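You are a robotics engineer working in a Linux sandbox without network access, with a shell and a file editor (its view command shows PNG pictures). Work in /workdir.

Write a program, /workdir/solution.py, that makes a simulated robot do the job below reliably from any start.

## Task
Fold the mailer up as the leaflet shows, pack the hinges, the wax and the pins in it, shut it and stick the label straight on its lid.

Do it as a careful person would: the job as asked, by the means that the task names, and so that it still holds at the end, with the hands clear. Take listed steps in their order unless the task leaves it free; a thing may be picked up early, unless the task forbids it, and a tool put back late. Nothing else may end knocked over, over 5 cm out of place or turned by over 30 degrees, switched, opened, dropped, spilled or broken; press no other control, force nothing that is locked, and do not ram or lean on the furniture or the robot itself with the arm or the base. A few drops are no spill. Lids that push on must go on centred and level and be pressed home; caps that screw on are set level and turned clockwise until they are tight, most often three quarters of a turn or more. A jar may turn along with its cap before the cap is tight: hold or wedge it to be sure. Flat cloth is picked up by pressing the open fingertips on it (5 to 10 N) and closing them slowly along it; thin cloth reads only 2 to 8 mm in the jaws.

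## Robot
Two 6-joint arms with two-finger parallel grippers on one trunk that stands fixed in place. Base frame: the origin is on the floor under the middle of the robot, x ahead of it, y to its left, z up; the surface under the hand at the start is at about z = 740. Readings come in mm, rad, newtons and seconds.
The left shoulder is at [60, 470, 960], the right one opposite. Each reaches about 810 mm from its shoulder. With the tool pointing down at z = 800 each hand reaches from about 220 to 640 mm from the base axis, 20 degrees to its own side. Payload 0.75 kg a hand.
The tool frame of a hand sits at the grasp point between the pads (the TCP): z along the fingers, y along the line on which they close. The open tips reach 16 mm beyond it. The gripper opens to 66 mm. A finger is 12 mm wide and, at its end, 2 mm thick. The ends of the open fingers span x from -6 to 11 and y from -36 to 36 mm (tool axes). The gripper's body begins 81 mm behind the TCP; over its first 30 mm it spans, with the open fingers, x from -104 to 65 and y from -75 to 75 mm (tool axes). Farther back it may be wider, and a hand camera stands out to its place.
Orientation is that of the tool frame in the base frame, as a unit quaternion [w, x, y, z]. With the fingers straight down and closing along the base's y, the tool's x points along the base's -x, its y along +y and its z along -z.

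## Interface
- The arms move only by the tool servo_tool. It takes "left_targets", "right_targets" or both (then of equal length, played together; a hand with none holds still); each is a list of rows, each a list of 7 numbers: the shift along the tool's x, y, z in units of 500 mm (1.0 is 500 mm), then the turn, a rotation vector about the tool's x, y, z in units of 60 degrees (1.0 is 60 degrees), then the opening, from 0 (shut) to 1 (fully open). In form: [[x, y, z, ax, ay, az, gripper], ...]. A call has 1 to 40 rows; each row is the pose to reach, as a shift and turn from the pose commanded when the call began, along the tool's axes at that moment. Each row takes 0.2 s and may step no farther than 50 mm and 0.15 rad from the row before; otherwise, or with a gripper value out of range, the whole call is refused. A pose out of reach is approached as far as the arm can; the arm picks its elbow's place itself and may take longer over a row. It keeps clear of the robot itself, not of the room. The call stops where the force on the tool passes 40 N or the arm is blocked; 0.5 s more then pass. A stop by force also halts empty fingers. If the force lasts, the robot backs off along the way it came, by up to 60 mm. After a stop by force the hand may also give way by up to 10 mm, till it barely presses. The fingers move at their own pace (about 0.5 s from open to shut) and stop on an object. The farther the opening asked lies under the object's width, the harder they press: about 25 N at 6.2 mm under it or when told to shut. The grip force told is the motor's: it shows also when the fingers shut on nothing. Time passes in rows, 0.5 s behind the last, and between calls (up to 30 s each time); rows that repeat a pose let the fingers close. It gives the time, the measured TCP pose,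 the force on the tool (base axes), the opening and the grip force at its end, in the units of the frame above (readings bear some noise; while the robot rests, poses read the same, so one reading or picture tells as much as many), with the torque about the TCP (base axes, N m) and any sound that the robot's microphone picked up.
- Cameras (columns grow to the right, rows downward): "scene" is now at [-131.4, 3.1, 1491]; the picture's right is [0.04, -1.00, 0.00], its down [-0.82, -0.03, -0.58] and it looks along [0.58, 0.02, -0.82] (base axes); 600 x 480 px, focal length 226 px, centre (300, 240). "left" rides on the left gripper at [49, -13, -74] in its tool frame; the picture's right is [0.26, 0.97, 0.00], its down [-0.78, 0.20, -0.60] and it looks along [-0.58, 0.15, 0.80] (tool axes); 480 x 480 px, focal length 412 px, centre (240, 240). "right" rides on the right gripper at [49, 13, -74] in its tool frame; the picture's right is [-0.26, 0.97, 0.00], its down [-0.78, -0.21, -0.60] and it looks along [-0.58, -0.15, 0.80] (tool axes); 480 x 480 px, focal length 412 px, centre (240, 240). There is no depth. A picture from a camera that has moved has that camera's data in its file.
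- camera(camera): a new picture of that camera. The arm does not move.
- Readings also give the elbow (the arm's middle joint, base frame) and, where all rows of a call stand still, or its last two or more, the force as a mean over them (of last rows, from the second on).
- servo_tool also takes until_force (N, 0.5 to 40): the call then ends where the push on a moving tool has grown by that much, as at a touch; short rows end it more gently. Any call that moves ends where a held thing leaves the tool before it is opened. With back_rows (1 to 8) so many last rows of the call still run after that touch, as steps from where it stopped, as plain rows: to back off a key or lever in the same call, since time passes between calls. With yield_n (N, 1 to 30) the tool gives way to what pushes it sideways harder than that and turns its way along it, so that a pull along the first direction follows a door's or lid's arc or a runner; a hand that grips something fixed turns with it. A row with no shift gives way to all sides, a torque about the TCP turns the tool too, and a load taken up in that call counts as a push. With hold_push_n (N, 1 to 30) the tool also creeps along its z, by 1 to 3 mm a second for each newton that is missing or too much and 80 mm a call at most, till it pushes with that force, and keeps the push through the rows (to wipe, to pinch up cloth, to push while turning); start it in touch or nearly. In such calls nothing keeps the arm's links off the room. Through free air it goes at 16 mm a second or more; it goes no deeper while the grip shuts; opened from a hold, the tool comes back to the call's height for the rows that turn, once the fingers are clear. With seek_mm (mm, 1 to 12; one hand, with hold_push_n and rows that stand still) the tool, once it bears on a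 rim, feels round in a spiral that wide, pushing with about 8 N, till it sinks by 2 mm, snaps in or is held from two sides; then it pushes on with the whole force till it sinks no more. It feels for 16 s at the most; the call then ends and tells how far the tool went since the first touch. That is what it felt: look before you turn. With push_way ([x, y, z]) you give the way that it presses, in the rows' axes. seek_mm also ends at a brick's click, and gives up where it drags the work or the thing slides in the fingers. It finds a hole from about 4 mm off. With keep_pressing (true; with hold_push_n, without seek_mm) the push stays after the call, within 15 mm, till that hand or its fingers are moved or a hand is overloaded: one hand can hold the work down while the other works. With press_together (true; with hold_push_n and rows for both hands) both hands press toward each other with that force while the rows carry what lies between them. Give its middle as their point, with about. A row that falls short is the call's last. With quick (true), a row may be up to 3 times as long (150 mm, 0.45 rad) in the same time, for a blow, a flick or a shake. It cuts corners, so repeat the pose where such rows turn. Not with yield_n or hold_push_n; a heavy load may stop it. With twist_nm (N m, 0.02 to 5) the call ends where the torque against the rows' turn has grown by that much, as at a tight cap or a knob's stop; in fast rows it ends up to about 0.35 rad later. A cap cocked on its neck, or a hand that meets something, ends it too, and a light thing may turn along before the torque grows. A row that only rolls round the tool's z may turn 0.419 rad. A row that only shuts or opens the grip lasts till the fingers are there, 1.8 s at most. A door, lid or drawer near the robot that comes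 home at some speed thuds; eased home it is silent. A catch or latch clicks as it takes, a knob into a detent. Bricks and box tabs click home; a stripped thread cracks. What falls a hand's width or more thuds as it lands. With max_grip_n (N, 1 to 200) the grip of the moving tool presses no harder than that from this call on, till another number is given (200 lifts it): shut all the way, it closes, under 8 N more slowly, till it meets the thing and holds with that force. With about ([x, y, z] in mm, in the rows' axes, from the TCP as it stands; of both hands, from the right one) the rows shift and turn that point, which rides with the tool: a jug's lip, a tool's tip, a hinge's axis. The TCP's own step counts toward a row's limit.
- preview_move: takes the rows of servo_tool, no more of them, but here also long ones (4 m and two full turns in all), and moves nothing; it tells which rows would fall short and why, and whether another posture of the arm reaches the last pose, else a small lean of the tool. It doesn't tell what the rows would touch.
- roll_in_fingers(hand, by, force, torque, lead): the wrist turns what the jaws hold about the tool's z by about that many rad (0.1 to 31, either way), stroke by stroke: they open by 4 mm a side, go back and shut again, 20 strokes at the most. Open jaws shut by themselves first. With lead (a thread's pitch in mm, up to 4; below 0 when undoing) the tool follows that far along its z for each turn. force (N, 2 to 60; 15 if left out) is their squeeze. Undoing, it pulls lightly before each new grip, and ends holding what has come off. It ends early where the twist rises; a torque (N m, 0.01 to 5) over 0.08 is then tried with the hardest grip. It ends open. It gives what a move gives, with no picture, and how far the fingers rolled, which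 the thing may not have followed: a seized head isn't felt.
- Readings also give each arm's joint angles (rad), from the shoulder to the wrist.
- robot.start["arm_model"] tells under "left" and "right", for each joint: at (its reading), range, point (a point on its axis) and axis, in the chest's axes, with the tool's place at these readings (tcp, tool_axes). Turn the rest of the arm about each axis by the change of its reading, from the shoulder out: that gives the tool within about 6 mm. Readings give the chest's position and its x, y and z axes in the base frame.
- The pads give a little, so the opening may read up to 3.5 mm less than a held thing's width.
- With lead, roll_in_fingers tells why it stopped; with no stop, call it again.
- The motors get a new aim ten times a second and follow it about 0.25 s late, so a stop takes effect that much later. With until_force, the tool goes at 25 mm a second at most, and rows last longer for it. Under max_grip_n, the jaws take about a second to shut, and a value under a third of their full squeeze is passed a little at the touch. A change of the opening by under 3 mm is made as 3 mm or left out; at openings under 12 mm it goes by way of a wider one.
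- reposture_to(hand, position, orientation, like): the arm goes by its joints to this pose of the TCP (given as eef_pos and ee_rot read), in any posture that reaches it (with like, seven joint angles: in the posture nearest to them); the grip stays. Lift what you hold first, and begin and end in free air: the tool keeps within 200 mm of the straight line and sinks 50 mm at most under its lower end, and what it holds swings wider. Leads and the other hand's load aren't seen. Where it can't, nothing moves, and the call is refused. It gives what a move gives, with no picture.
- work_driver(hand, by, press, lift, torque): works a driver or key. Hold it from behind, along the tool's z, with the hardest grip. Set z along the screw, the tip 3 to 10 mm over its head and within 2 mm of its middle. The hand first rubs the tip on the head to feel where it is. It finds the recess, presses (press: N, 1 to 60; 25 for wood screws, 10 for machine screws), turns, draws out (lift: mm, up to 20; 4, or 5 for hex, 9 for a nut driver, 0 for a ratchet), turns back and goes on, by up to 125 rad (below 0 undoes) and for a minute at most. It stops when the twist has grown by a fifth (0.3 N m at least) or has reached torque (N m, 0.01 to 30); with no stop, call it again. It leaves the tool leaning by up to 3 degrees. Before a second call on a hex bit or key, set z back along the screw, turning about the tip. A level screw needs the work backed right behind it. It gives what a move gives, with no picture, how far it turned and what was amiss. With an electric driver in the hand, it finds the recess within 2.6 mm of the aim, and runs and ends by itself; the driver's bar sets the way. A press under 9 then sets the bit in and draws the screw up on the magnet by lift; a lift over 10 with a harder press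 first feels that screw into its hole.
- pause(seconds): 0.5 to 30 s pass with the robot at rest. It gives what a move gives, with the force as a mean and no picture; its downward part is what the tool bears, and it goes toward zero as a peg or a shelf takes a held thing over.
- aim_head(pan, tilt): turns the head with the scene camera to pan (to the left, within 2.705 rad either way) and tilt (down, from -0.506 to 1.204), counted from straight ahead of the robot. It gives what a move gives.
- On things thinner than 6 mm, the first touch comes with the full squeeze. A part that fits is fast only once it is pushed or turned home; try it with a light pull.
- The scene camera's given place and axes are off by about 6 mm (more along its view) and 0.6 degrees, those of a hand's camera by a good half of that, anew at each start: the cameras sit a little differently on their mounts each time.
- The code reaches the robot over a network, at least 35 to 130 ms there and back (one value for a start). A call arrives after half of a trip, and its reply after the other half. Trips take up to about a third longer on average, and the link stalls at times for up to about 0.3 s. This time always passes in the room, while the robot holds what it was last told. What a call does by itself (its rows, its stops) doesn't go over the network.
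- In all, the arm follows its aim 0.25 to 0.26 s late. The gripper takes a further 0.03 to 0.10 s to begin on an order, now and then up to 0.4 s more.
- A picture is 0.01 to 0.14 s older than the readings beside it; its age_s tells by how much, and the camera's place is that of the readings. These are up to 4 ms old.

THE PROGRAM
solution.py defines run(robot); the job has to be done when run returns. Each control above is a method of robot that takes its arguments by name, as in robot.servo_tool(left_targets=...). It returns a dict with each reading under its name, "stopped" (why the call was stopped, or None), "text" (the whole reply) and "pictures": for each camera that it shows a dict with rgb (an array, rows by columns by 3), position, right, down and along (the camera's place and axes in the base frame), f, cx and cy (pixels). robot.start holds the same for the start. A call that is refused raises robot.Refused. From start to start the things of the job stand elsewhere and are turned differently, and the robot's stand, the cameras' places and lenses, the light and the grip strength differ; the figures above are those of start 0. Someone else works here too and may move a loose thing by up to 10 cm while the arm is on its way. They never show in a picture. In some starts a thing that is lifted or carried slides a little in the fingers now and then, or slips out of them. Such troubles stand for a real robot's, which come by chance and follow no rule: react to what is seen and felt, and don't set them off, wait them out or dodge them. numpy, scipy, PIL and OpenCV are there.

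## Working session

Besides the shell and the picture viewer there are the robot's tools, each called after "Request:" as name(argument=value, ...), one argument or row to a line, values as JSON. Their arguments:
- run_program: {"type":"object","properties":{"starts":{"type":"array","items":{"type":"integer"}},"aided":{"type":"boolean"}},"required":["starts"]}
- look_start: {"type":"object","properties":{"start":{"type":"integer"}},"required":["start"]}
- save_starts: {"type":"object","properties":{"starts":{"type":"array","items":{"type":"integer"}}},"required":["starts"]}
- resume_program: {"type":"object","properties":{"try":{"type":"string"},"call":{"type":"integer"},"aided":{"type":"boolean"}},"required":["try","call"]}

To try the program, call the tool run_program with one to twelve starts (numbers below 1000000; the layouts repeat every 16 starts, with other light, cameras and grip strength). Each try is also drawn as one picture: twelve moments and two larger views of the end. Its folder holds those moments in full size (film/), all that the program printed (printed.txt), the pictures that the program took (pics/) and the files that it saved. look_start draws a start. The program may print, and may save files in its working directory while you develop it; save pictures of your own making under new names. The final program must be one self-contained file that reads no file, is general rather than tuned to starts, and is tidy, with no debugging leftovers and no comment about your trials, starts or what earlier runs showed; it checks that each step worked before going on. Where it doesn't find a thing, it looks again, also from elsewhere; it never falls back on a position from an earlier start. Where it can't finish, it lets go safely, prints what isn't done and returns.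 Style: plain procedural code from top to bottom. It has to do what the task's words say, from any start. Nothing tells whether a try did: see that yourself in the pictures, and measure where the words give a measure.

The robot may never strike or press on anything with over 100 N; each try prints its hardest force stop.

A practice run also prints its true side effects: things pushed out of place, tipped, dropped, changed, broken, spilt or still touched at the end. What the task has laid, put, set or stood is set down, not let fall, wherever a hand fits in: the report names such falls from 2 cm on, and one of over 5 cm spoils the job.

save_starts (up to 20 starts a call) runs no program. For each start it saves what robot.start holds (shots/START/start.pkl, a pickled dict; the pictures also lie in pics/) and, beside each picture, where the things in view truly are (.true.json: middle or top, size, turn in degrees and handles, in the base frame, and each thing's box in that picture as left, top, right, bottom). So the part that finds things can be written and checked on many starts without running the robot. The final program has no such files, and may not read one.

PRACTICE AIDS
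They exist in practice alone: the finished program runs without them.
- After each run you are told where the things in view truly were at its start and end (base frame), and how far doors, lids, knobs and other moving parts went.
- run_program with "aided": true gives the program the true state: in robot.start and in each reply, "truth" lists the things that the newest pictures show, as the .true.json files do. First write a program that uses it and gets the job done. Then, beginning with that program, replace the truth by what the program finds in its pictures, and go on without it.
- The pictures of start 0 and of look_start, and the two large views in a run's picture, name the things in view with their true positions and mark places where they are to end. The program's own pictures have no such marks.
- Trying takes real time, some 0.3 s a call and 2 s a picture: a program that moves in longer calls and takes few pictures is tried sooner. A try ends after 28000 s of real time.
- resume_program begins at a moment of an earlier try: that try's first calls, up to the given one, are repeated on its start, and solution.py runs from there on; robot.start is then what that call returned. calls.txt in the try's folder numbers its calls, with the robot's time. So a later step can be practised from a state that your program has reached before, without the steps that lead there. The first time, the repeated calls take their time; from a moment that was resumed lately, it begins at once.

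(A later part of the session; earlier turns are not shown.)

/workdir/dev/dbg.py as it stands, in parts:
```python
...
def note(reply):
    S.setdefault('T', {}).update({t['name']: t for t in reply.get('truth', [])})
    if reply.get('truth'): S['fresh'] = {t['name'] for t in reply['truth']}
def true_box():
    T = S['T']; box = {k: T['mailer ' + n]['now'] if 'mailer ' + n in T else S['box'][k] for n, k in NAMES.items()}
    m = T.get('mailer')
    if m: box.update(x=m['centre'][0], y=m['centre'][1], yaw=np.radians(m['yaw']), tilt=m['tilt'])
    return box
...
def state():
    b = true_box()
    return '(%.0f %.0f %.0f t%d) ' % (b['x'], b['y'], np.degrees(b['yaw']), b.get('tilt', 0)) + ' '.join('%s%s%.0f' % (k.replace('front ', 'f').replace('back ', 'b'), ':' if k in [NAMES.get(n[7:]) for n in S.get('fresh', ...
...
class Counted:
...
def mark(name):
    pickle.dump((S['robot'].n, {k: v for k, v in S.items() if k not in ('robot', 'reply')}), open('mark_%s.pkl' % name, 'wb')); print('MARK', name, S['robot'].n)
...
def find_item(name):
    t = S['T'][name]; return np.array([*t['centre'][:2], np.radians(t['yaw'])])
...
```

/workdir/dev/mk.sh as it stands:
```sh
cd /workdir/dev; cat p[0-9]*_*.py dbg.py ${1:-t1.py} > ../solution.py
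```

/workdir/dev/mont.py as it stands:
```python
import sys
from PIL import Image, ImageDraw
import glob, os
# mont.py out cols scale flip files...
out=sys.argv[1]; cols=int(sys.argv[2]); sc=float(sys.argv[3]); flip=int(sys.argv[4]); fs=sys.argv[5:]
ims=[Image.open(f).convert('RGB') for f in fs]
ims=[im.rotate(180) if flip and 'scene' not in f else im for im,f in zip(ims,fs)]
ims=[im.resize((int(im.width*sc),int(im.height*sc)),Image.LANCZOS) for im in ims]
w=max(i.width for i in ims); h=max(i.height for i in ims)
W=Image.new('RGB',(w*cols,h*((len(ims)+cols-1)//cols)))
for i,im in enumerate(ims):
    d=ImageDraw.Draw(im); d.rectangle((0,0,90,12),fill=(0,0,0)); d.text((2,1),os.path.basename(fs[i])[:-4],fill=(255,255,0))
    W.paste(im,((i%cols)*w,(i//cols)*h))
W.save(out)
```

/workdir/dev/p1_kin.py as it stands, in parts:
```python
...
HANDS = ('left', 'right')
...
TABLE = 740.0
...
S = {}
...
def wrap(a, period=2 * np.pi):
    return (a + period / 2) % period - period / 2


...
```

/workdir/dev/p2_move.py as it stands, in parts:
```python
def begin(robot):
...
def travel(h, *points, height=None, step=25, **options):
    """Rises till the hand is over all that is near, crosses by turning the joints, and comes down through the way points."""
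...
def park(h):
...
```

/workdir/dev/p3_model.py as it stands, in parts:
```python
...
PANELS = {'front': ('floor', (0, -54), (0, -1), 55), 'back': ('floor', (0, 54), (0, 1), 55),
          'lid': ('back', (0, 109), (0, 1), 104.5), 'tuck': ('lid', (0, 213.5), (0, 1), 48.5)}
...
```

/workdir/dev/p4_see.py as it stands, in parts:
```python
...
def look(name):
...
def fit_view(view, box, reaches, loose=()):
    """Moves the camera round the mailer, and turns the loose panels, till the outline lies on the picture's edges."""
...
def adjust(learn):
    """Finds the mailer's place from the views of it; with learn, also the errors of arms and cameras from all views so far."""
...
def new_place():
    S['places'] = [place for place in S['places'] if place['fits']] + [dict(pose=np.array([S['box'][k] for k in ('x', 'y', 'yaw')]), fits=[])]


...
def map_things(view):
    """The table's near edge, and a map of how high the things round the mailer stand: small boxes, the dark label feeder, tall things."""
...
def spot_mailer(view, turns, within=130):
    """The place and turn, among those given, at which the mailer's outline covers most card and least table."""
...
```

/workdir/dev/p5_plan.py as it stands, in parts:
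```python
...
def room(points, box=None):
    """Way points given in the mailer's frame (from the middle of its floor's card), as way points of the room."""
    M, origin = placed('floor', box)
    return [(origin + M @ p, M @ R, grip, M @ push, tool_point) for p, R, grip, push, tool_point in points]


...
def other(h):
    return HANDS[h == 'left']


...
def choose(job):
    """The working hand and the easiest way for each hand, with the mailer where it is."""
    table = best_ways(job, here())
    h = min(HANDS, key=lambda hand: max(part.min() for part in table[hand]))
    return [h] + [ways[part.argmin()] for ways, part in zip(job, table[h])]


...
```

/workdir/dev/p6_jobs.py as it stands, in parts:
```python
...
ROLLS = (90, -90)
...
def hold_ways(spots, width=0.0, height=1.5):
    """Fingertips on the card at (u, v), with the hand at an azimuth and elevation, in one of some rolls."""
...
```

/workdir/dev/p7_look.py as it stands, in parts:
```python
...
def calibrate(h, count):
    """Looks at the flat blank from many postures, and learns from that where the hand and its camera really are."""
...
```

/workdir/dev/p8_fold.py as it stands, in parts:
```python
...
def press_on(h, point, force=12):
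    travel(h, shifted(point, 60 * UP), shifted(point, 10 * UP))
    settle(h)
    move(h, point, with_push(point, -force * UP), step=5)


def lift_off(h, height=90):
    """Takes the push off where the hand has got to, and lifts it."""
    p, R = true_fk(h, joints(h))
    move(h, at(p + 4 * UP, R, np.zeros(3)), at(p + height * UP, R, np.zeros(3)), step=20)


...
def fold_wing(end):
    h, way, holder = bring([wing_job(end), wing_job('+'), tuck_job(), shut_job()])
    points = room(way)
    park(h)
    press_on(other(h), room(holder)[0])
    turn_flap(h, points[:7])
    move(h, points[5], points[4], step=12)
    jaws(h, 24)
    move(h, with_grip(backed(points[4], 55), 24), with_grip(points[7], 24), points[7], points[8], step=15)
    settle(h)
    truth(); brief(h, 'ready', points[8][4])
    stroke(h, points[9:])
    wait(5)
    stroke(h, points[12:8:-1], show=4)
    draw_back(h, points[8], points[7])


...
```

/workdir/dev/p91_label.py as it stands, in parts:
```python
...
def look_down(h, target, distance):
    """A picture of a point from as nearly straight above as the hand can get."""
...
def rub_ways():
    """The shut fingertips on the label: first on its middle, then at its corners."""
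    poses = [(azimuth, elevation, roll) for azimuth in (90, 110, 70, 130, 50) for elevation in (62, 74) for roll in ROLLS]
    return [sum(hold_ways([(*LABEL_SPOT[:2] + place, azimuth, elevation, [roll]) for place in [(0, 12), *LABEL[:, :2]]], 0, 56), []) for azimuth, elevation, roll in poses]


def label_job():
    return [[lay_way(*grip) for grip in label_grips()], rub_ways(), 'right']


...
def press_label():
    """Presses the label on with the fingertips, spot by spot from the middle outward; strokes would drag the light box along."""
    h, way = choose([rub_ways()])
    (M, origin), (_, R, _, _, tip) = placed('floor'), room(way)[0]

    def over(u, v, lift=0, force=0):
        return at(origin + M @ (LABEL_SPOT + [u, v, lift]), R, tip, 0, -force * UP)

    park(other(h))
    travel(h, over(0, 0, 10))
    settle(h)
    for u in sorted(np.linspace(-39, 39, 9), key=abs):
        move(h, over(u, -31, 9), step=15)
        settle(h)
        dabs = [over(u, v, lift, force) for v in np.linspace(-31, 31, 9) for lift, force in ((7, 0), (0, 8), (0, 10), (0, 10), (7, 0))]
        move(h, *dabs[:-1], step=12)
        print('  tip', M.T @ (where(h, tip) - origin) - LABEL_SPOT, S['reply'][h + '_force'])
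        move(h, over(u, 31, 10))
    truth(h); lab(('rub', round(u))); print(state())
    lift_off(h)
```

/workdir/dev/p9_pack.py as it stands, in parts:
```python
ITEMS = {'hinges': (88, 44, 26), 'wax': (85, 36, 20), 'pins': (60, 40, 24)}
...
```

```bash
cd /workdir; ls runs/096*/pics | tail; ls runs/095*/pics | tail -4; python dev/mont.py m.png 2 1 0 $(ls runs/096*/pics/*left.png | tail -1) $(ls runs/095*/pics/*left.png | tail -1); tail -22 runs/096*/calls.txt | cut -c1-200
```

```text
1058_left.json
1058_left.png
1122_left.json
1122_left.png
1125_left.json
1125_left.png
1112_left.json
1112_left.png
1117_left.json
1117_left.png
1013 2353.3 s servo_tool
1014 2362.0 s servo_tool
1015 2368.4 s servo_tool
1016 2369.6 s servo_tool
1017 2371.6 s servo_tool
1018 2372.5 s servo_tool
1019 2373.3 s servo_tool
1020 2374.1 s servo_tool
1021 2382.8 s servo_tool
1022 2389.2 s servo_tool
1023 2390.4 s servo_tool
1024 2392.4 s servo_tool
1025 2393.2 s servo_tool
1026 2394.1 s servo_tool
1027 2394.9 s servo_tool
1028 2403.5 s servo_tool
1029 2409.9 s servo_tool
1030 2411.2 s servo_tool
1031 2411.2 s camera
1032 2413.1 s servo_tool
1033 2416.3 s servo_tool
1034 2416.4 s camera
```

View /workdir/m.png

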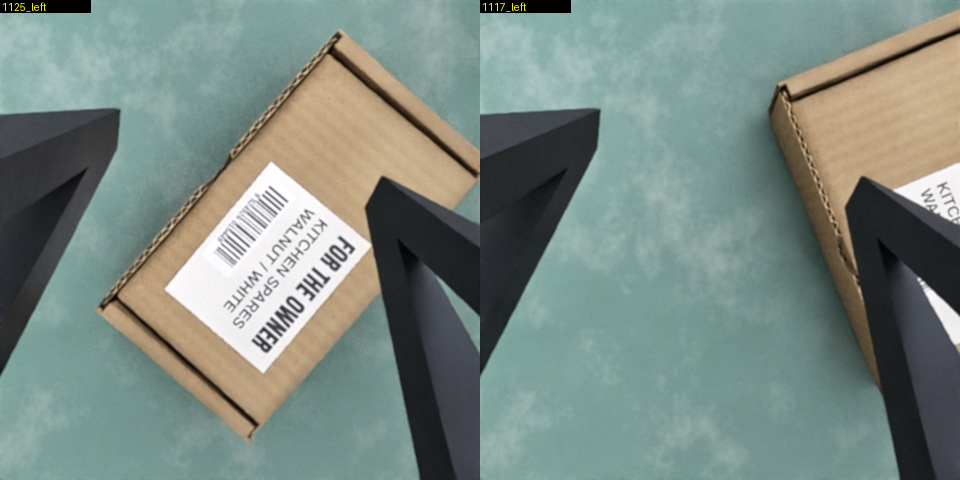

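```bash
cd /workdir/dev; python - <<'E'
s=open('p91_label.py').read()
s=s.replace('''def label_job():''','''def lid_holds():
    return hold_ways([(-62, -15, azimuth, elevation, ROLLS) for azimuth in (-90, -115, -140) for elevation in (58, 70)], 0, 56)


def label_job():''')
s=s.replace("h, way = choose([rub_ways()])","h, way, holder = choose([rub_ways(), lid_holds()])")
s=s.replace("""    park(other(h))
    travel(h, over(0, 0, 10))""","""    press_on(other(h), room(holder)[0])
    travel(h, over(0, 0, 10))""")
s=s.replace("np.linspace(-31, 31, 9) for lift, force in ((7, 0), (0, 8), (0, 10), (0, 10), (7, 0))","np.linspace(-33, 29, 9) for lift, force in ((8, 0), (0, 4), (0, 7), (0, 7), (8, 0))")
s=s.replace("""print(state())
    lift_off(h)
""","""print(state())
    lift_off(h)
    lift_off(other(h))
    park(other(h))
""")
open('p91_label.py','w').write(s)
s=open('dbg.py').read()
s=s.replace("""    if m: box.update(""","""    if m and 'mailer' not in S.get('fresh', ['mailer']) and 'mailer left wall top' in S['fresh'] and 'mailer right wall top' in S['fresh'] and box['outer-'] > 80 and box['outer+'] > 80:
        a, b = (np.array(T['mailer %s wall top' % k]['centre'][:2]) for k in ('left', 'right'))
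        m = dict(centre=(a + b) / 2, yaw=np.degrees(np.arctan2(*(b - a)[::-1])), tilt=0)
    if m: box.update(""")
open('dbg.py','w').write(s)
E
sh mk.sh
```

```text
(no output)
```

Request:
resume_program(
  try="095_start7",
  call=969,
  aided=true,
)

```text
start 7: the program ran to its end; ended at 2407 s after 74 calls; force stops 0; side effects: none; picture: runs/097_start7/film.png
truly, at the start (base frame, mm): mailer middle [365.0, 29.0, 741.0], turned -107.0 degrees; hinges middle [320.0, 397.0, 753.0], turned -41.0 degrees; mailer inside top [369.0, 28.0, 743.0], turned -107.0 degrees; wax middle [482.0, 465.0, 750.0], turned -83.0 degrees; pins middle [619.0, 186.0, 752.0], turned 80.0 degrees; label middle [417.0, -301.0, 815.0], turned -75.0 degrees; mailer left inner wall middle [420.0, 207.0, 741.0], turned to 0.0 degrees (shut 90.0, open 0.0); mailer left wall top middle [411.0, 179.0, 741.0], turned to 0.0 degrees (shut 90.0, open 0.0); mailer left front ear middle [324.0, 166.0, 741.0], turned to -0.0 degrees (shut 90.0, open 0.0); mailer left outer wall middle [402.0, 149.0, 741.0], turned to -0.0 degrees (shut 90.0, open 0.0); mailer right front ear middle [253.0, -61.0, 741.0], turned to -0.0 degrees (shut 90.0, open 0.0); mailer right outer wall middle [327.0, -92.0, 741.0], turned to -0.0 degrees (shut 90.0, open 0.0); mailer front wall middle [287.0, 53.0, 741.0], turned to 0.0 degrees (shut 90.0, open 0.0); mailer right wall top middle [318.0, -121.0, 741.0], turned to 0.0 degrees (shut 90.0, open 0.0); mailer left back ear middle [477.0, 118.0, 741.0], turned to 0.0 degrees (shut 90.0, open 0.0); mailer right inner wall middle [309.0, -150.0, 741.0], turned to 0.0 degrees (shut 90.0, open 0.0)
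truly, at the end (base frame, mm): label middle [424.0, -3.0, 796.0], turned 46.0 degrees; mailer lid middle [409.0, -17.0, 794.0], turned to 91.2 degrees (shut 90.0, open 0.0); mailer right wall top middle [476.0, 50.0, 797.0], turned to 89.7 degrees (shut 90.0, open 0.0); mailer right lid wing middle [470.0, 45.0, 774.0], turned to 88.9 degrees (shut 90.0, open 0.0); mailer front wall middle [448.0, -56.0, 769.0], turned to 89.1 degrees (shut 90.0, open 0.0); mailer tuck flap middle [445.0, -54.0, 768.0], turned to 88.4 degrees (shut 90.0, open 0.0); mailer back wall middle [371.0, 20.0, 769.0], turned to 91.4 degrees (shut 90.0, open 0.0); mailer right inner wall middle [473.0, 47.0, 770.0], turned to 89.6 degrees (shut 90.0, open 0.0); mailer left wall top middle [342.0, -85.0, 796.0], turned to 90.6 degrees (shut 90.0, open 0.0); mailer right outer wall middle [478.0, 53.0, 769.0], turned to 89.5 degrees (shut 90.0, open 0.0); mailer left lid wing middle [347.0, -80.0, 774.0], turned to 88.9 degrees (shut 90.0, open 0.0); mailer left inner wall middle [345.0, -83.0, 769.0], turned to 88.7 degrees (shut 90.0, open 0.0); mailer left outer wall middle [340.0, -88.0, 769.0], turned to 89.5 degrees (shut 90.0, open 0.0); mailer left front ear middle [364.0, -107.0, 768.0], turned to 89.5 degrees (shut 90.0, open 0.0); label feeder middle [466.0, -285.0, 777.0], turned -77.0 degrees; mailer leaflet middle [804.0, 8.0, 873.0], turned -91.0 degrees
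truly, parts that move: mailer left inner wall turns from 90 (shut) to 0 (open) degrees: 0 at the start, 0 to 88.7 on the way, 88.7 at the end; mailer left wall top turns from 90 (shut) to 0 (open) degrees: 0 at the start, 0 to 90.6 on the way, 90.6 at the end; mailer left front ear turns from 90 (shut) to 0 (open) degrees: -0 at the start, -0 to 89.5 on the way, 89.5 at the end; mailer left outer wall turns from 90 (shut) to 0 (open) degrees: -0 at the start, -0 to 89.5 on the way, 89.5 at the end; mailer right front ear turns from 90 (shut) to 0 (open) degrees: -0 at the start, -0 to -0 on the way, -0 at the end; mailer right outer wall turns from 90 (shut) to 0 (open) degrees: -0 at the start, -0 to 89.5 on the way, 89.5 at the end; mailer front wall turns from 90 (shut) to 0 (open) degrees: 0 at the start, 0 to 89.3 on the way, 89.1 at the end; mailer right wall top turns from 90 (shut) to 0 (open) degrees: 0 at the start, 0 to 89.7 on the way, 89.7 at the end
  tip [ 0.7 32.6 -1.4] [-1.1, 2.8, 13.8]
  tip [-9.7 33.4 -1.5] [-1.7, 3.0, 15.6]
  tip [10.2 31.9 -1.3] [-3.9, 4.9, 16.4]
  tip [-20.7  29.9  -1.4] [-0.7, 2.1, 18.2]
  tip [20.2 31.  -1.1] [2.5, -1.9, 14.1]
  tip [-28.2  33.6  -1.4] [-1.8, 2.5, 13.7]
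  tip [29.4 32.8 -1.4] [-2.4, 3.1, 15.9]
  tip [-38.6  31.8  -1.5] [-1.1, 0.1, 14.2]
  tip [40.1 33.6 -1.5] [-2.9, 2.6, 12.4]
('rub', 39) label [21.9 -0.9 56. ] 2 3 [794.0, 798.0] [90.0, 70.0, 0.0]
(409 -17 45 t0) lid:91
look down 0.11282919198814553 0.0
end label [20.9 -0.4 56. ] 1 3 [794.0, 798.0] [90.0, 70.0, 0.0]
```

```bash
cd /workdir; ls runs/030*/pics | head -8; python dev/mont.py m.png 2 1.5 0 $(ls runs/030*/pics/*scene.png | sed -n 2p) shots/0/pics/000_scene.png shots/8/pics/000_scene.png shots/5/pics/000_scene.png; python - <<'E'
import json
for n in range(16):
    T={t['name']:t for c in ('left','right','scene') for t in json.load(open(f'/workdir/shots/{n}/pics/000_{c}.true.json'))['things']}
    print(n, [(k,[int(x) for x in t['centre'][:2]],int(t['yaw'])) for k,t in T.items() if not k.startswith('mailer ') or 'leaflet' in k])
E
```

```text
000_left.json
000_left.png
000_right.json
000_right.png
000_scene.json
000_scene.png
005_scene.json
005_scene.png
0 [('mailer', [345, 48], -8), ('hinges', [341, 455], 104), ('wax', [566, 404], 119), ('pins', [239, 336], 27), ('label', [502, -200], -127)]
1 [('mailer', [317, 170], -66), ('hinges', [385, 534], 21), ('wax', [565, 501], 4), ('pins', [365, 408], 164), ('label', [471, -257], -88)]
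2 [('mailer', [393, 126], -75), ('hinges', [579, 580], -132), ('wax', [558, 397], 50), ('pins', [452, 448], 141), ('label', [493, -284], -55)]
3 [('mailer', [448, 137], 110), ('hinges', [301, 553], 128), ('wax', [636, 245], -154), ('pins', [385, 406], -34), ('label', [379, -279], -61)]
4 [('mailer', [399, -9], -4), ('hinges', [354, 420], -125), ('wax', [537, 420], 21), ('pins', [606, 245], -73), ('label', [392, -232], -113), ('label feeder', [436, -251], -113)]
5 [('mailer', [440, 143], -162), ('hinges', [358, 380], 4), ('wax', [607, 484], -135), ('pins', [469, 517], -40), ('label', [424, -258], -106)]
6 [('mailer', [355, 154], -102), ('hinges', [371, 436], -55), ('wax', [602, 279], -65), ('pins', [589, 410], -58), ('label', [395, -213], -122)]
7 [('mailer', [365, 29], -107), ('hinges', [320, 397], -41), ('wax', [482, 465], -83), ('pins', [619, 186], 80), ('label', [417, -301], -75)]
8 [('mailer', [457, 205], -54), ('hinges', [466, 449], -93), ('wax', [438, 547], -149), ('pins', [391, 452], 157), ('label', [513, -208], -53)]
9 [('mailer', [417, 105], 42), ('hinges', [267, 508], 62), ('wax', [584, 463], -83), ('pins', [488, 398], 18), ('label', [400, -210], -74)]
10 [('mailer', [470, 170], 58), ('hinges', [634, 501], -91), ('wax', [370, 531], 25), ('pins', [450, 401], 86), ('label', [419, -238], -55), ('cubby divider', [480, -751], 0), ('divider block', [480, -730], -90)]
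11 [('mailer', [383, 215], -45), ('hinges', [301, 428], 180), ('wax', [381, 538], -65), ('pins', [626, 502], -120), ('label', [287, -235], -72), ('label feeder', [332, -220], -72)]
12 [('mailer', [303, 180], -70), ('hinges', [406, 556], -86), ('wax', [459, 424], -47), ('pins', [563, 310], -68), ('label', [464, -220], -118)]
13 [('mailer', [341, 107], -65), ('hinges', [354, 450], 46), ('wax', [355, 365], 8), ('pins', [569, 394], -27), ('label', [341, -252], -78)]
14 [('mailer', [289, 159], -90), ('hinges', [263, 447], -173), ('wax', [607, 330], 83), ('pins', [437, 402], -27), ('label', [507, -191], -53)]
15 [('mailer', [346, 159], -76), ('hinges', [369, 561], 147), ('wax', [316, 451], 42), ('pins', [492, 412], -170), ('label', [362, -245], -95)]
```

View /workdir/m.png

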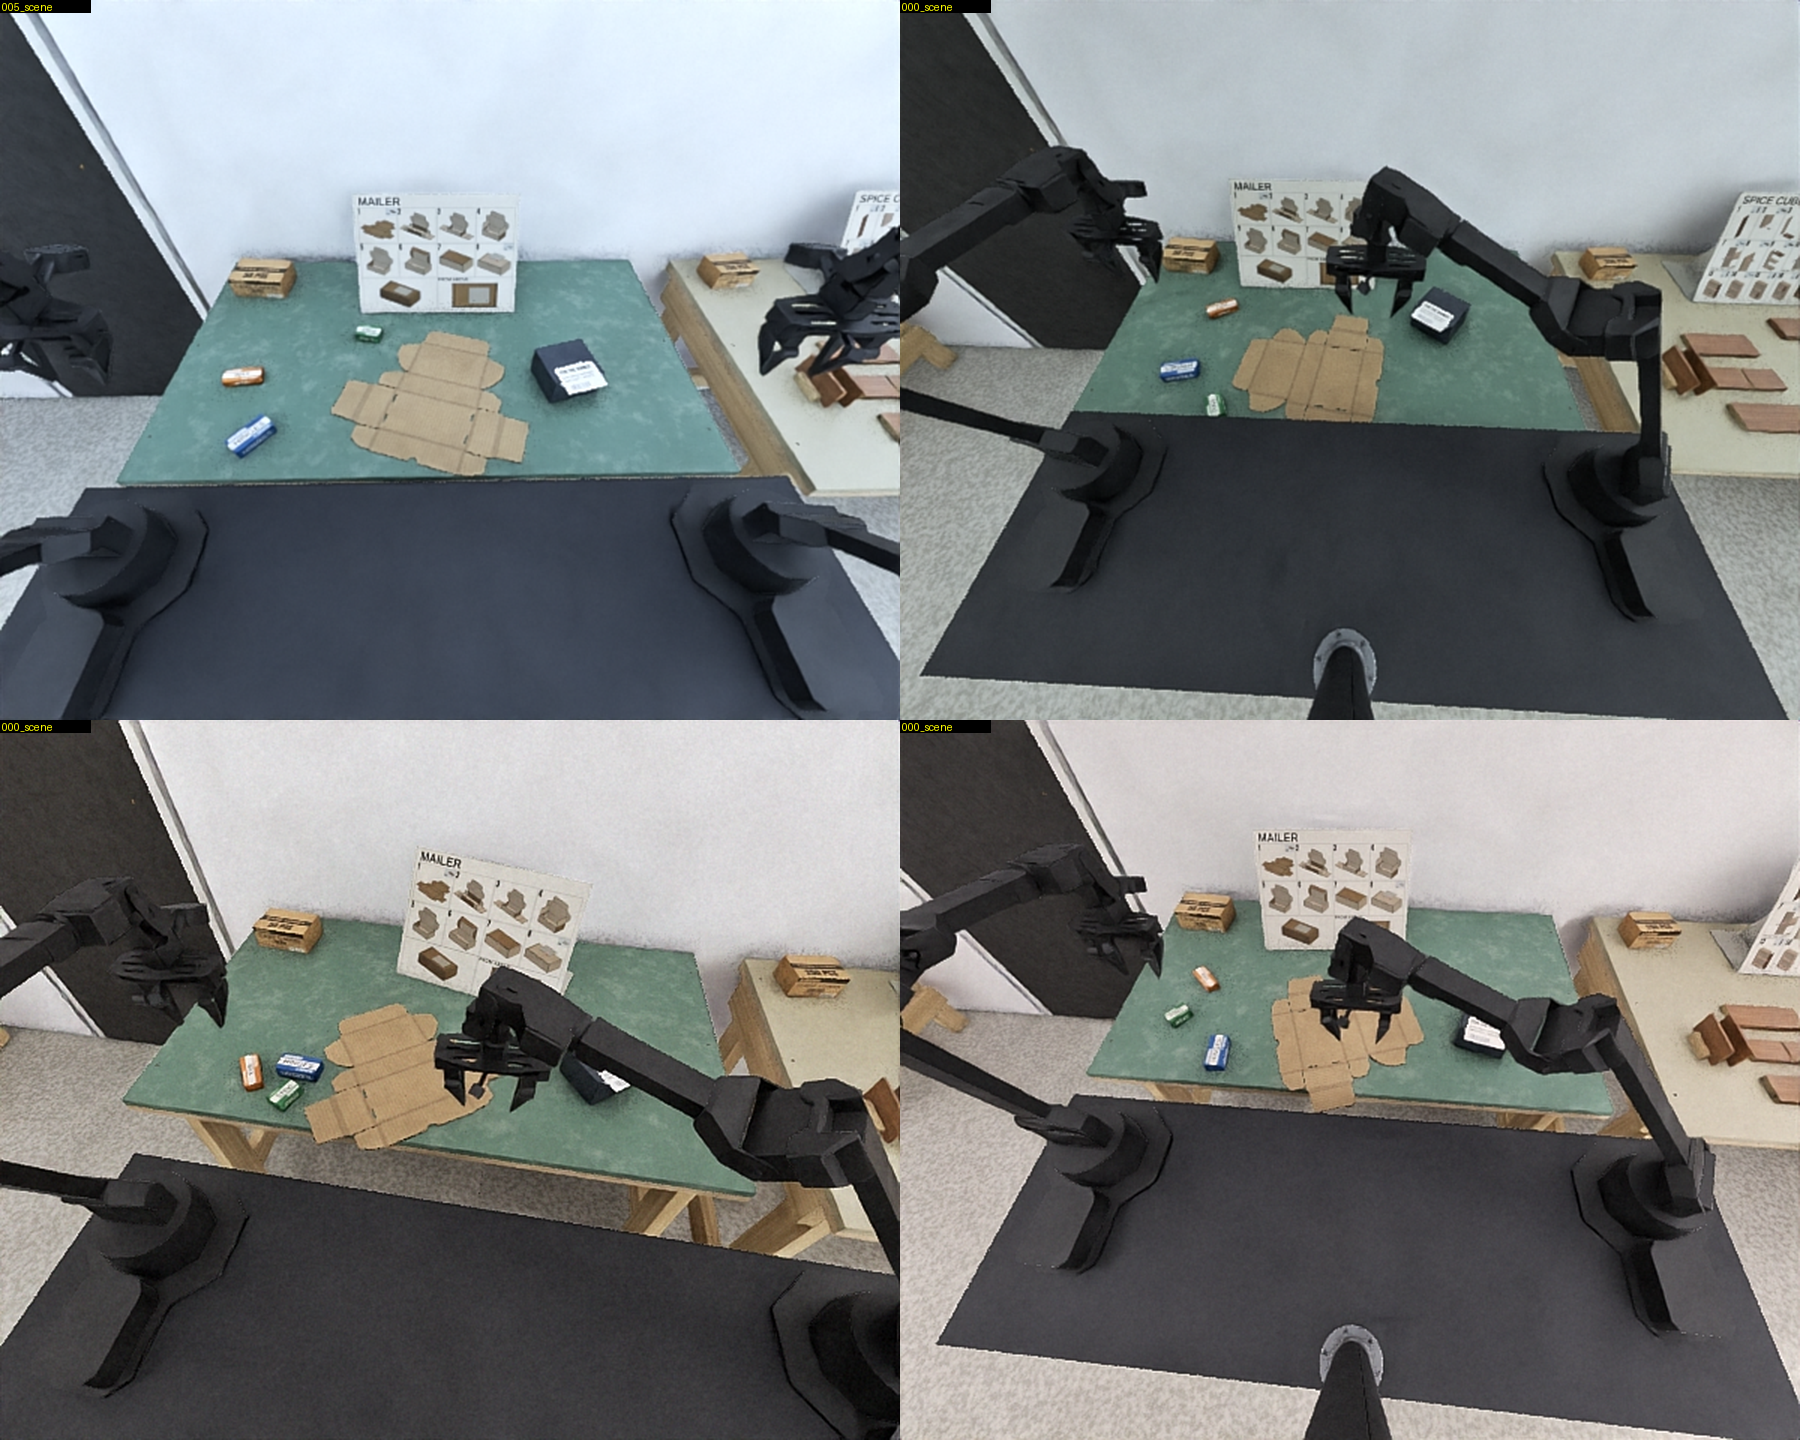

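```bash
cd /workdir/dev; cat > t1.py <<'E'
def run(robot):
    import time; t0 = time.time()
    begin(Counted(robot, 0)); note(robot.start)
    box = S['box'] = dict({k: 0.0 for k in PANELS}, x=420., y=100., yaw=0.)
    park('right'); park('left')
    view = look('scene'); views = [view]
    _, box['x'], box['y'], box['yaw'] = spot_mailer(view, np.radians(np.arange(-180, 180, 4)), 400)
    new_place(); S['places'][-1]['fits'].append(fit_view(view, box, (4, 3, 2))); adjust(False)
    map_things(view)
    for h in HANDS:
        calibrate(h, 12); park(h)
    b = true_box(); print('box', np.array([box['x'] - b['x'], box['y'] - b['y'], np.degrees(wrap(box['yaw'] - b['yaw']))]))
    mark('cal')
    views = [look('scene')]
    for name in ITEMS:
        views.append(look_down('left', np.r_[find_item(name)[:2] + S['dice'].normal(0, 12, 2), TABLE + 20], 230))
    views.append(look_down('left', np.r_[420, 450, TABLE], 400))
    park('left')
    views.append(look_down('right', np.r_[S['T']['label']['centre']], 230))
    pickle.dump(([dict(v, rgb=v['rgb'].astype(np.float16), red=None, light=None) for v in views], S['T'], dict(box)), open('views.pkl', 'wb'))
    print('time', time.time() - t0)
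E
sh mk.sh
```

```text
(no output)
```

Request:
run_program(
  starts=[0,2,8,11],
  aided=true,
)

```text
start 0: the program ran to its end; ended at 221 s after 71 calls; force stops 0; side effects: none; picture: runs/098_start0/film.png
truly, at the start (base frame, mm): mailer middle [345.0, 48.0, 741.0], turned -8.0 degrees; hinges middle [341.0, 455.0, 753.0], turned 104.0 degrees; mailer inside top [345.0, 52.0, 743.0], turned -8.0 degrees; wax middle [566.0, 404.0, 750.0], turned 119.0 degrees; pins middle [239.0, 336.0, 752.0], turned 27.0 degrees; label middle [502.0, -200.0, 815.0], turned -127.0 degrees; mailer front wall middle [333.0, -33.0, 741.0], turned to 0.0 degrees (shut 90.0, open 0.0); mailer left front ear middle [216.0, -14.0, 741.0], turned to -0.0 degrees (shut 90.0, open 0.0); mailer left outer wall middle [220.0, 66.0, 741.0], turned to -0.0 degrees (shut 90.0, open 0.0); mailer tuck flap middle [380.0, 283.0, 741.0], turned to -0.0 degrees (shut 90.0, open 0.0); mailer right front ear middle [450.0, -49.0, 741.0], turned to -0.0 degrees (shut 90.0, open 0.0); mailer back wall middle [357.0, 128.0, 741.0], turned to -0.0 degrees (shut 90.0, open 0.0); mailer left back ear middle [239.0, 144.0, 741.0], turned to 0.0 degrees (shut 90.0, open 0.0); mailer right outer wall middle [469.0, 29.0, 741.0], turned to -0.0 degrees (shut 90.0, open 0.0); mailer lid middle [368.0, 207.0, 741.0], turned to -0.0 degrees (shut 90.0, open 0.0); mailer left lid wing middle [263.0, 224.0, 741.0], turned to 0.0 degrees (shut 90.0, open 0.0)
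truly, at the end (base frame, mm): mailer middle [345.0, 48.0, 741.0], turned -8.0 degrees; hinges middle [341.0, 455.0, 753.0], turned 104.0 degrees; mailer inside top [345.0, 52.0, 743.0], turned -8.0 degrees; wax middle [566.0, 404.0, 750.0], turned 119.0 degrees; pins middle [239.0, 336.0, 752.0], turned 27.0 degrees; label middle [502.0, -200.0, 815.0], turned -127.0 degrees; label feeder middle [540.0, -229.0, 777.0], turned -127.0 degrees; mailer right front ear middle [450.0, -49.0, 741.0], turned to -0.0 degrees (shut 90.0, open 0.0); mailer right inner wall middle [530.0, 20.0, 741.0], turned to 0.0 degrees (shut 90.0, open 0.0); mailer right wall top middle [500.0, 25.0, 741.0], turned to 0.0 degrees (shut 90.0, open 0.0); mailer right outer wall middle [469.0, 29.0, 741.0], turned to -0.0 degrees (shut 90.0, open 0.0); mailer front wall middle [333.0, -33.0, 741.0], turned to 0.0 degrees (shut 90.0, open 0.0); mailer right back ear middle [474.0, 109.0, 741.0], turned to 0.0 degrees (shut 90.0, open 0.0); mailer left front ear middle [216.0, -14.0, 741.0], turned to -0.0 degrees (shut 90.0, open 0.0); mailer back wall middle [357.0, 128.0, 741.0], turned to -0.0 degrees (shut 90.0, open 0.0); mailer tuck flap middle [380.0, 283.0, 741.0], turned to -0.0 degrees (shut 90.0, open 0.0)
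truly, parts that move: mailer front wall turns from 90 (shut) to 0 (open) degrees: 0 at the start, 0 to 0 on the way, 0 at the end; mailer left front ear turns from 90 (shut) to 0 (open) degrees: -0 at the start, -0 to -0 on the way, -0 at the end; mailer left outer wall turns from 90 (shut) to 0 (open) degrees: -0 at the start, -0 to -0 on the way, -0 at the end; mailer tuck flap turns from 90 (shut) to 0 (open) degrees: -0 at the start, -0 to -0 on the way, -0 at the end; mailer right front ear turns from 90 (shut) to 0 (open) degrees: -0 at the start, -0 to -0 on the way, -0 at the end; mailer back wall turns from 90 (shut) to 0 (open) degrees: -0 at the start, -0 to -0 on the way, -0 at the end; mailer left back ear turns from 90 (shut) to 0 (open) degrees: 0 at the start, 0 to 0 on the way, 0 at the end; mailer right outer wall turns from 90 (shut) to 0 (open) degrees: -0 at the start, -0 to -0 on the way, -0 at the end
left view (np.int64(58), np.float64(0.42))
left view (np.int64(183), np.float64(0.64))
left view (np.int64(100), np.float64(0.49))
left view (np.int64(125), np.float64(0.77))
left view (np.int64(87), np.float64(0.51))
left view (np.int64(132), np.float64(0.76))
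left view (np.int64(123), np.float64(0.67))
left view (np.int64(164), np.float64(0.58))
left view (np.int64(188), np.float64(0.66))
left view (np.int64(153), np.float64(0.72))
left view (np.int64(173), np.float64(0.72))
left view (np.int64(138), np.float64(0.59))
cal 0.44911223627118885 [ 0.4  0.  -0.3 -1.9 -0.6 -1.5] [-1.7  0.3 -0.4] [-3.7  4.7  2.9]
right view (np.int64(94), np.float64(0.6))
right view (np.int64(159), np.float64(0.65))
right view (np.int64(105), np.float64(0.63))
right view (np.int64(160), np.float64(0.8))
right view (np.int64(150), np.float64(0.76))
right view (np.int64(149), np.float64(0.63))
right view (np.int64(108), np.float64(0.64))
right view (np.int64(155), np.float64(0.65))
right view (np.int64(42), np.float64(0.55))
right view (np.int64(155), np.float64(0.71))
right view (np.int64(137), np.float64(0.62))
right view (np.int64(110), np.float64(0.67))
cal 0.4867026589369375 [-0.7  0.1  0.3  3.   0.1  3.7] [ 1.6 -0.6 -2.5] [-2.2 -1.5  5. ]
box [-1.6  2.8 -0.6]
MARK cal 59
look down 0.05538026954430553 0.0
look down 0.00036742733784602484 0.0
look down 0.43190581465911304 0.0
look down 0.0 0.0
look down 0.08972073952752879 0.0
time 155.35402631759644

start 2: the program ran to its end; ended at 198 s after 69 calls; force stops 0; side effects: none; picture: runs/098_start2/film.png
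truly, at the start (base frame, mm): mailer middle [393.0, 126.0, 741.0], turned -75.0 degrees; hinges middle [579.0, 580.0, 753.0], turned -132.0 degrees; mailer inside top [397.0, 127.0, 743.0], turned -75.0 degrees; wax middle [558.0, 397.0, 750.0], turned 50.0 degrees; pins middle [452.0, 448.0, 752.0], turned 141.0 degrees; label middle [493.0, -284.0, 815.0], turned -55.0 degrees; mailer right front ear middle [347.0, -9.0, 741.0], turned to -0.0 degrees (shut 90.0, open 0.0); mailer front wall middle [315.0, 105.0, 741.0], turned to 0.0 degrees (shut 90.0, open 0.0); mailer right outer wall middle [426.0, 4.0, 741.0], turned to -0.0 degrees (shut 90.0, open 0.0); mailer right wall top middle [434.0, -25.0, 741.0], turned to 0.0 degrees (shut 90.0, open 0.0); mailer right inner wall middle [442.0, -55.0, 741.0], turned to 0.0 degrees (shut 90.0, open 0.0); mailer right back ear middle [501.0, 32.0, 741.0], turned to 0.0 degrees (shut 90.0, open 0.0); mailer left front ear middle [285.0, 220.0, 741.0], turned to -0.0 degrees (shut 90.0, open 0.0); mailer back wall middle [472.0, 147.0, 741.0], turned to -0.0 degrees (shut 90.0, open 0.0); mailer left inner wall middle [344.0, 307.0, 741.0], turned to 0.0 degrees (shut 90.0, open 0.0); mailer left wall top middle [352.0, 277.0, 741.0], turned to 0.0 degrees (shut 90.0, open 0.0)
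truly, at the end (base frame, mm): mailer middle [393.0, 126.0, 741.0], turned -75.0 degrees; hinges middle [579.0, 580.0, 753.0], turned -132.0 degrees; mailer inside top [397.0, 127.0, 743.0], turned -75.0 degrees; wax middle [558.0, 397.0, 750.0], turned 50.0 degrees; pins middle [452.0, 448.0, 752.0], turned 141.0 degrees; label middle [493.0, -284.0, 815.0], turned -55.0 degrees; label feeder middle [532.0, -257.0, 777.0], turned -55.0 degrees; mailer right inner wall middle [442.0, -55.0, 741.0], turned to 0.0 degrees (shut 90.0, open 0.0); mailer right wall top middle [434.0, -25.0, 741.0], turned to 0.0 degrees (shut 90.0, open 0.0); mailer right outer wall middle [426.0, 4.0, 741.0], turned to -0.0 degrees (shut 90.0, open 0.0); mailer right front ear middle [347.0, -9.0, 741.0], turned to -0.0 degrees (shut 90.0, open 0.0); mailer right back ear middle [501.0, 32.0, 741.0], turned to 0.0 degrees (shut 90.0, open 0.0); mailer left inner wall middle [344.0, 307.0, 741.0], turned to 0.0 degrees (shut 90.0, open 0.0); mailer left wall top middle [352.0, 277.0, 741.0], turned to 0.0 degrees (shut 90.0, open 0.0); mailer right lid wing middle [578.0, 65.0, 741.0], turned to 0.0 degrees (shut 90.0, open 0.0); mailer left outer wall middle [360.0, 248.0, 741.0], turned to -0.0 degrees (shut 90.0, open 0.0)
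truly, parts that move: mailer right front ear turns from 90 (shut) to 0 (open) degrees: -0 at the start, -0 to -0 on the way, -0 at the end; mailer front wall turns from 90 (shut) to 0 (open) degrees: 0 at the start, 0 to 0 on the way, 0 at the end; mailer right outer wall turns from 90 (shut) to 0 (open) degrees: -0 at the start, -0 to -0 on the way, -0 at the end; mailer right wall top turns from 90 (shut) to 0 (open) degrees: 0 at the start, 0 to 0 on the way, 0 at the end; mailer right inner wall turns from 90 (shut) to 0 (open) degrees: 0 at the start, 0 to 0 on the way, 0 at the end; mailer right back ear turns from 90 (shut) to 0 (open) degrees: 0 at the start, 0 to 0 on the way, 0 at the end; mailer left front ear turns from 90 (shut) to 0 (open) degrees: -0 at the start, -0 to -0 on the way, -0 at the end; mailer back wall turns from 90 (shut) to 0 (open) degrees: -0 at the start, -0 to -0 on the way, -0 at the end
left view (np.int64(75), np.float64(0.43))
left view (np.int64(157), np.float64(0.59))
left view (np.int64(157), np.float64(0.67))
left view (np.int64(143), np.float64(0.75))
left view (np.int64(176), np.float64(0.72))
left view (np.int64(177), np.float64(0.57))
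left view (np.int64(93), np.float64(0.5))
left view (np.int64(101), np.float64(0.58))
left view (np.int64(113), np.float64(0.52))
left view (np.int64(86), np.float64(0.5))
left view (np.int64(80), np.float64(0.39))
left view (np.int64(151), np.float64(0.5))
cal 0.4333502493295405 [-0.1 -0.4  0.   1.7  2.1  2.3] [ 0.1 -0.5 -0.3] [-0.8 -2.6  1. ]
right view (np.int64(141), np.float64(0.7))
right view (np.int64(140), np.float64(0.65))
right view (np.int64(99), np.float64(0.64))
right view (np.int64(123), np.float64(0.74))
right view (np.int64(101), np.float64(0.48))
right view (np.int64(166), np.float64(0.63))
right view (np.int64(187), np.float64(0.63))
right view (np.int64(144), np.float64(0.64))
right view (np.int64(178), np.float64(0.59))
right view (np.int64(71), np.float64(0.41))
right view (np.int64(98), np.float64(0.54))
right view (np.int64(199), np.float64(0.79))
cal 0.4815580253217324 [ 0.   0.4 -0.   0.5 -0.4 -3.2] [-3.   0.7 -0.8] [-3.  -2.4  3.5]
box [-2.9  0.5  0.3]
MARK cal 57
look down 0.03661368087224588 0.0
look down 0.07772074755518474 0.0
look down 0.0 0.0
look down 0.3662292628275418 0.0
look down 0.0 0.0
time 137.26712799072266

start 8: the program crashed; ended at 102 s after 32 calls; force stops 0; side effects: none; picture: runs/098_start8/film.png
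truly, at the start (base frame, mm): mailer middle [457.0, 205.0, 741.0], turned -54.0 degrees; hinges middle [466.0, 449.0, 753.0], turned -93.0 degrees; mailer inside top [460.0, 207.0, 743.0], turned -54.0 degrees; wax middle [438.0, 547.0, 750.0], turned -149.0 degrees; pins middle [391.0, 452.0, 752.0], turned 157.0 degrees; label middle [513.0, -208.0, 815.0], turned -53.0 degrees; mailer front wall middle [391.0, 157.0, 741.0], turned to 0.0 degrees (shut 90.0, open 0.0); mailer right front ear middle [461.0, 62.0, 741.0], turned to -0.0 degrees (shut 90.0, open 0.0); mailer left inner wall middle [348.0, 357.0, 741.0], turned to 0.0 degrees (shut 90.0, open 0.0); mailer left front ear middle [323.0, 254.0, 741.0], turned to -0.0 degrees (shut 90.0, open 0.0); mailer left wall top middle [366.0, 332.0, 741.0], turned to 0.0 degrees (shut 90.0, open 0.0); mailer left outer wall middle [384.0, 307.0, 741.0], turned to -0.0 degrees (shut 90.0, open 0.0); mailer left back ear middle [453.0, 348.0, 741.0], turned to 0.0 degrees (shut 90.0, open 0.0); mailer right outer wall middle [530.0, 102.0, 741.0], turned to -0.0 degrees (shut 90.0, open 0.0); mailer right wall top middle [548.0, 77.0, 741.0], turned to 0.0 degrees (shut 90.0, open 0.0); mailer left lid wing middle [527.0, 386.0, 741.0], turned to 0.0 degrees (shut 90.0, open 0.0)
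truly, at the end (base frame, mm): mailer middle [457.0, 205.0, 741.0], turned -54.0 degrees; hinges middle [466.0, 449.0, 753.0], turned -93.0 degrees; mailer inside top [460.0, 207.0, 743.0], turned -54.0 degrees; wax middle [438.0, 547.0, 750.0], turned -149.0 degrees; pins middle [391.0, 452.0, 752.0], turned 157.0 degrees; label middle [513.0, -208.0, 815.0], turned -53.0 degrees; mailer left inner wall middle [348.0, 357.0, 741.0], turned to 0.0 degrees (shut 90.0, open 0.0); mailer left wall top middle [366.0, 332.0, 741.0], turned to 0.0 degrees (shut 90.0, open 0.0); mailer left outer wall middle [384.0, 307.0, 741.0], turned to -0.0 degrees (shut 90.0, open 0.0); mailer left front ear middle [323.0, 254.0, 741.0], turned to -0.0 degrees (shut 90.0, open 0.0); mailer left back ear middle [453.0, 348.0, 741.0], turned to 0.0 degrees (shut 90.0, open 0.0)
truly, parts that move: mailer front wall turns from 90 (shut) to 0 (open) degrees: 0 at the start, 0 to 0 on the way, 0 at the end; mailer right front ear turns from 90 (shut) to 0 (open) degrees: -0 at the start, -0 to -0 on the way, -0 at the end; mailer left inner wall turns from 90 (shut) to 0 (open) degrees: 0 at the start, 0 to 0 on the way, 0 at the end; mailer left front ear turns from 90 (shut) to 0 (open) degrees: -0 at the start, -0 to -0 on the way, -0 at the end; mailer left wall top turns from 90 (shut) to 0 (open) degrees: 0 at the start, 0 to 0 on the way, 0 at the end; mailer left outer wall turns from 90 (shut) to 0 (open) degrees: -0 at the start, -0 to -0 on the way, -0 at the end; mailer left back ear turns from 90 (shut) to 0 (open) degrees: 0 at the start, 0 to 0 on the way, 0 at the end; mailer right outer wall turns from 90 (shut) to 0 (open) degrees: -0 at the start, -0 to -0 on the way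, -0 at the end
left view (np.int64(50), np.float64(0.47))
left view (np.int64(197), np.float64(0.8))
left view (np.int64(120), np.float64(0.78))
left view (np.int64(111), np.float64(0.72))
left view (np.int64(140), np.float64(0.66))
left view (np.int64(187), np.float64(0.69))
left view (np.int64(79), np.float64(0.51))
left view (np.int64(79), np.float64(0.65))
left view (np.int64(137), np.float64(0.59))
left view (np.int64(112), np.float64(0.62))
left view (np.int64(85), np.float64(0.54))
left view (np.int64(148), np.float64(0.73))
cal 0.4460438307644704 [-0.4 -0.   0.   3.  -3.3  0.5] [-1.8 -0.3  0.7] [-1.4  0.3  5.2]
Traceback (most recent call last):
  File "solution.py", line 1658, in run
    calibrate(h, 12); park(h)
    ~~~~~~~~~^^^^^^^
  File "solution.py", line 934, in calibrate
    raise Failed('the %s hand cannot get a good look at the mailer' % h)
<run_path>.Failed: the right hand cannot get a good look at the mailer

start 11: the program crashed; ended at 99 s after 32 calls; force stops 0; side effects: none; picture: runs/098_start11/film.png
truly, at the start (base frame, mm): mailer middle [383.0, 215.0, 741.0], turned -45.0 degrees; hinges middle [301.0, 428.0, 753.0], turned 180.0 degrees; mailer inside top [386.0, 218.0, 743.0], turned -45.0 degrees; wax middle [381.0, 538.0, 750.0], turned -65.0 degrees; pins middle [626.0, 502.0, 752.0], turned -120.0 degrees; label middle [287.0, -235.0, 815.0], turned -72.0 degrees; mailer front wall middle [325.0, 158.0, 741.0], turned to 0.0 degrees (shut 90.0, open 0.0); mailer right front ear middle [410.0, 75.0, 741.0], turned to -0.0 degrees (shut 90.0, open 0.0); mailer right outer wall middle [472.0, 126.0, 741.0], turned to -0.0 degrees (shut 90.0, open 0.0); mailer left front ear middle [242.0, 242.0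, 741.0], turned to -0.0 degrees (shut 90.0, open 0.0); mailer right wall top middle [493.0, 104.0, 741.0], turned to 0.0 degrees (shut 90.0, open 0.0); mailer left lid wing middle [422.0, 405.0, 741.0], turned to 0.0 degrees (shut 90.0, open 0.0); mailer left back ear middle [356.0, 356.0, 741.0], turned to 0.0 degrees (shut 90.0, open 0.0); label feeder middle [332.0, -220.0, 777.0], turned -72.0 degrees; mailer right inner wall middle [515.0, 83.0, 741.0], turned to 0.0 degrees (shut 90.0, open 0.0); mailer left inner wall middle [251.0, 348.0, 741.0], turned to 0.0 degrees (shut 90.0, open 0.0)
truly, at the end (base frame, mm): mailer middle [383.0, 215.0, 741.0], turned -45.0 degrees; hinges middle [301.0, 428.0, 753.0], turned 180.0 degrees; mailer inside top [386.0, 218.0, 743.0], turned -45.0 degrees; wax middle [381.0, 538.0, 750.0], turned -65.0 degrees; pins middle [626.0, 502.0, 752.0], turned -120.0 degrees; label middle [287.0, -235.0, 815.0], turned -72.0 degrees; mailer left inner wall middle [251.0, 348.0, 741.0], turned to 0.0 degrees (shut 90.0, open 0.0); mailer left wall top middle [272.0, 326.0, 741.0], turned to 0.0 degrees (shut 90.0, open 0.0); mailer left back ear middle [356.0, 356.0, 741.0], turned to 0.0 degrees (shut 90.0, open 0.0); mailer left outer wall middle [294.0, 304.0, 741.0], turned to -0.0 degrees (shut 90.0, open 0.0); mailer left lid wing middle [422.0, 405.0, 741.0], turned to 0.0 degrees (shut 90.0, open 0.0); cubby divider middle [380.0, -709.0, 778.0], turned 0.0 degrees; label feeder middle [332.0, -220.0, 777.0], turned -72.0 degrees; mailer left front ear middle [242.0, 242.0, 741.0], turned to -0.0 degrees (shut 90.0, open 0.0); cubby divider middle [380.0, -751.0, 778.0], turned 0.0 degrees; divider block middle [380.0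, -730.0, 751.0], turned -90.0 degrees
truly, parts that move: mailer front wall turns from 90 (shut) to 0 (open) degrees: 0 at the start, 0 to 0 on the way, 0 at the end; mailer right front ear turns from 90 (shut) to 0 (open) degrees: -0 at the start, -0 to -0 on the way, -0 at the end; mailer right outer wall turns from 90 (shut) to 0 (open) degrees: -0 at the start, -0 to -0 on the way, -0 at the end; mailer left front ear turns from 90 (shut) to 0 (open) degrees: -0 at the start, -0 to -0 on the way, -0 at the end; mailer right wall top turns from 90 (shut) to 0 (open) degrees: 0 at the start, 0 to 0 on the way, 0 at the end; mailer left lid wing turns from 90 (shut) to 0 (open) degrees: 0 at the start, 0 to 0 on the way, 0 at the end; mailer left back ear turns from 90 (shut) to 0 (open) degrees: 0 at the start, 0 to 0 on the way, 0 at the end; mailer right inner wall turns from 90 (shut) to 0 (open) degrees: 0 at the start, 0 to 0 on the way, 0 at the end
left view (np.int64(70), np.float64(0.74))
left view (np.int64(141), np.float64(0.73))
left view (np.int64(154), np.float64(0.7))
left view (np.int64(79), np.float64(0.61))
left view (np.int64(155), np.float64(0.78))
left view (np.int64(131), np.float64(0.74))
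left view (np.int64(173), np.float64(0.62))
left view (np.int64(120), np.float64(0.73))
left view (np.int64(118), np.float64(1.0))
left view (np.int64(133), np.float64(0.76))
left view (np.int64(200), np.float64(0.6))
left view (np.int64(199), np.float64(0.74))
cal 0.4551169077295092 [ 0.   0.1 -0.2 -0.2  0.1 -0.6] [-0.3 -1.1 -2.2] [-1.7 -1.7  4. ]
Traceback (most recent call last):
  File "solution.py", line 1658, in run
    calibrate(h, 12); park(h)
    ~~~~~~~~~^^^^^^^
  File "solution.py", line 934, in calibrate
    raise Failed('the %s hand cannot get a good look at the mailer' % h)
<run_path>.Failed: the right hand cannot get a good look at the mailer
```

```bash
cd /workdir; ls -ld --time-style=full-iso runs/* | tail -5
```

```text
drwxr-xr-x 4 agent agent 4096 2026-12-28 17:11:31.799244526 +0000 runs/097_start7
drwxr-xr-x 4 agent agent 4096 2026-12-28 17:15:31.935254655 +0000 runs/098_start0
drwxr-xr-x 4 agent agent 4096 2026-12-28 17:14:01.975250860 +0000 runs/098_start11
drwxr-xr-x 4 agent agent 4096 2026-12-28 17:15:13.587253881 +0000 runs/098_start2
drwxr-xr-x 4 agent agent 4096 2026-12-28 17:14:03.327250917 +0000 runs/098_start8
```

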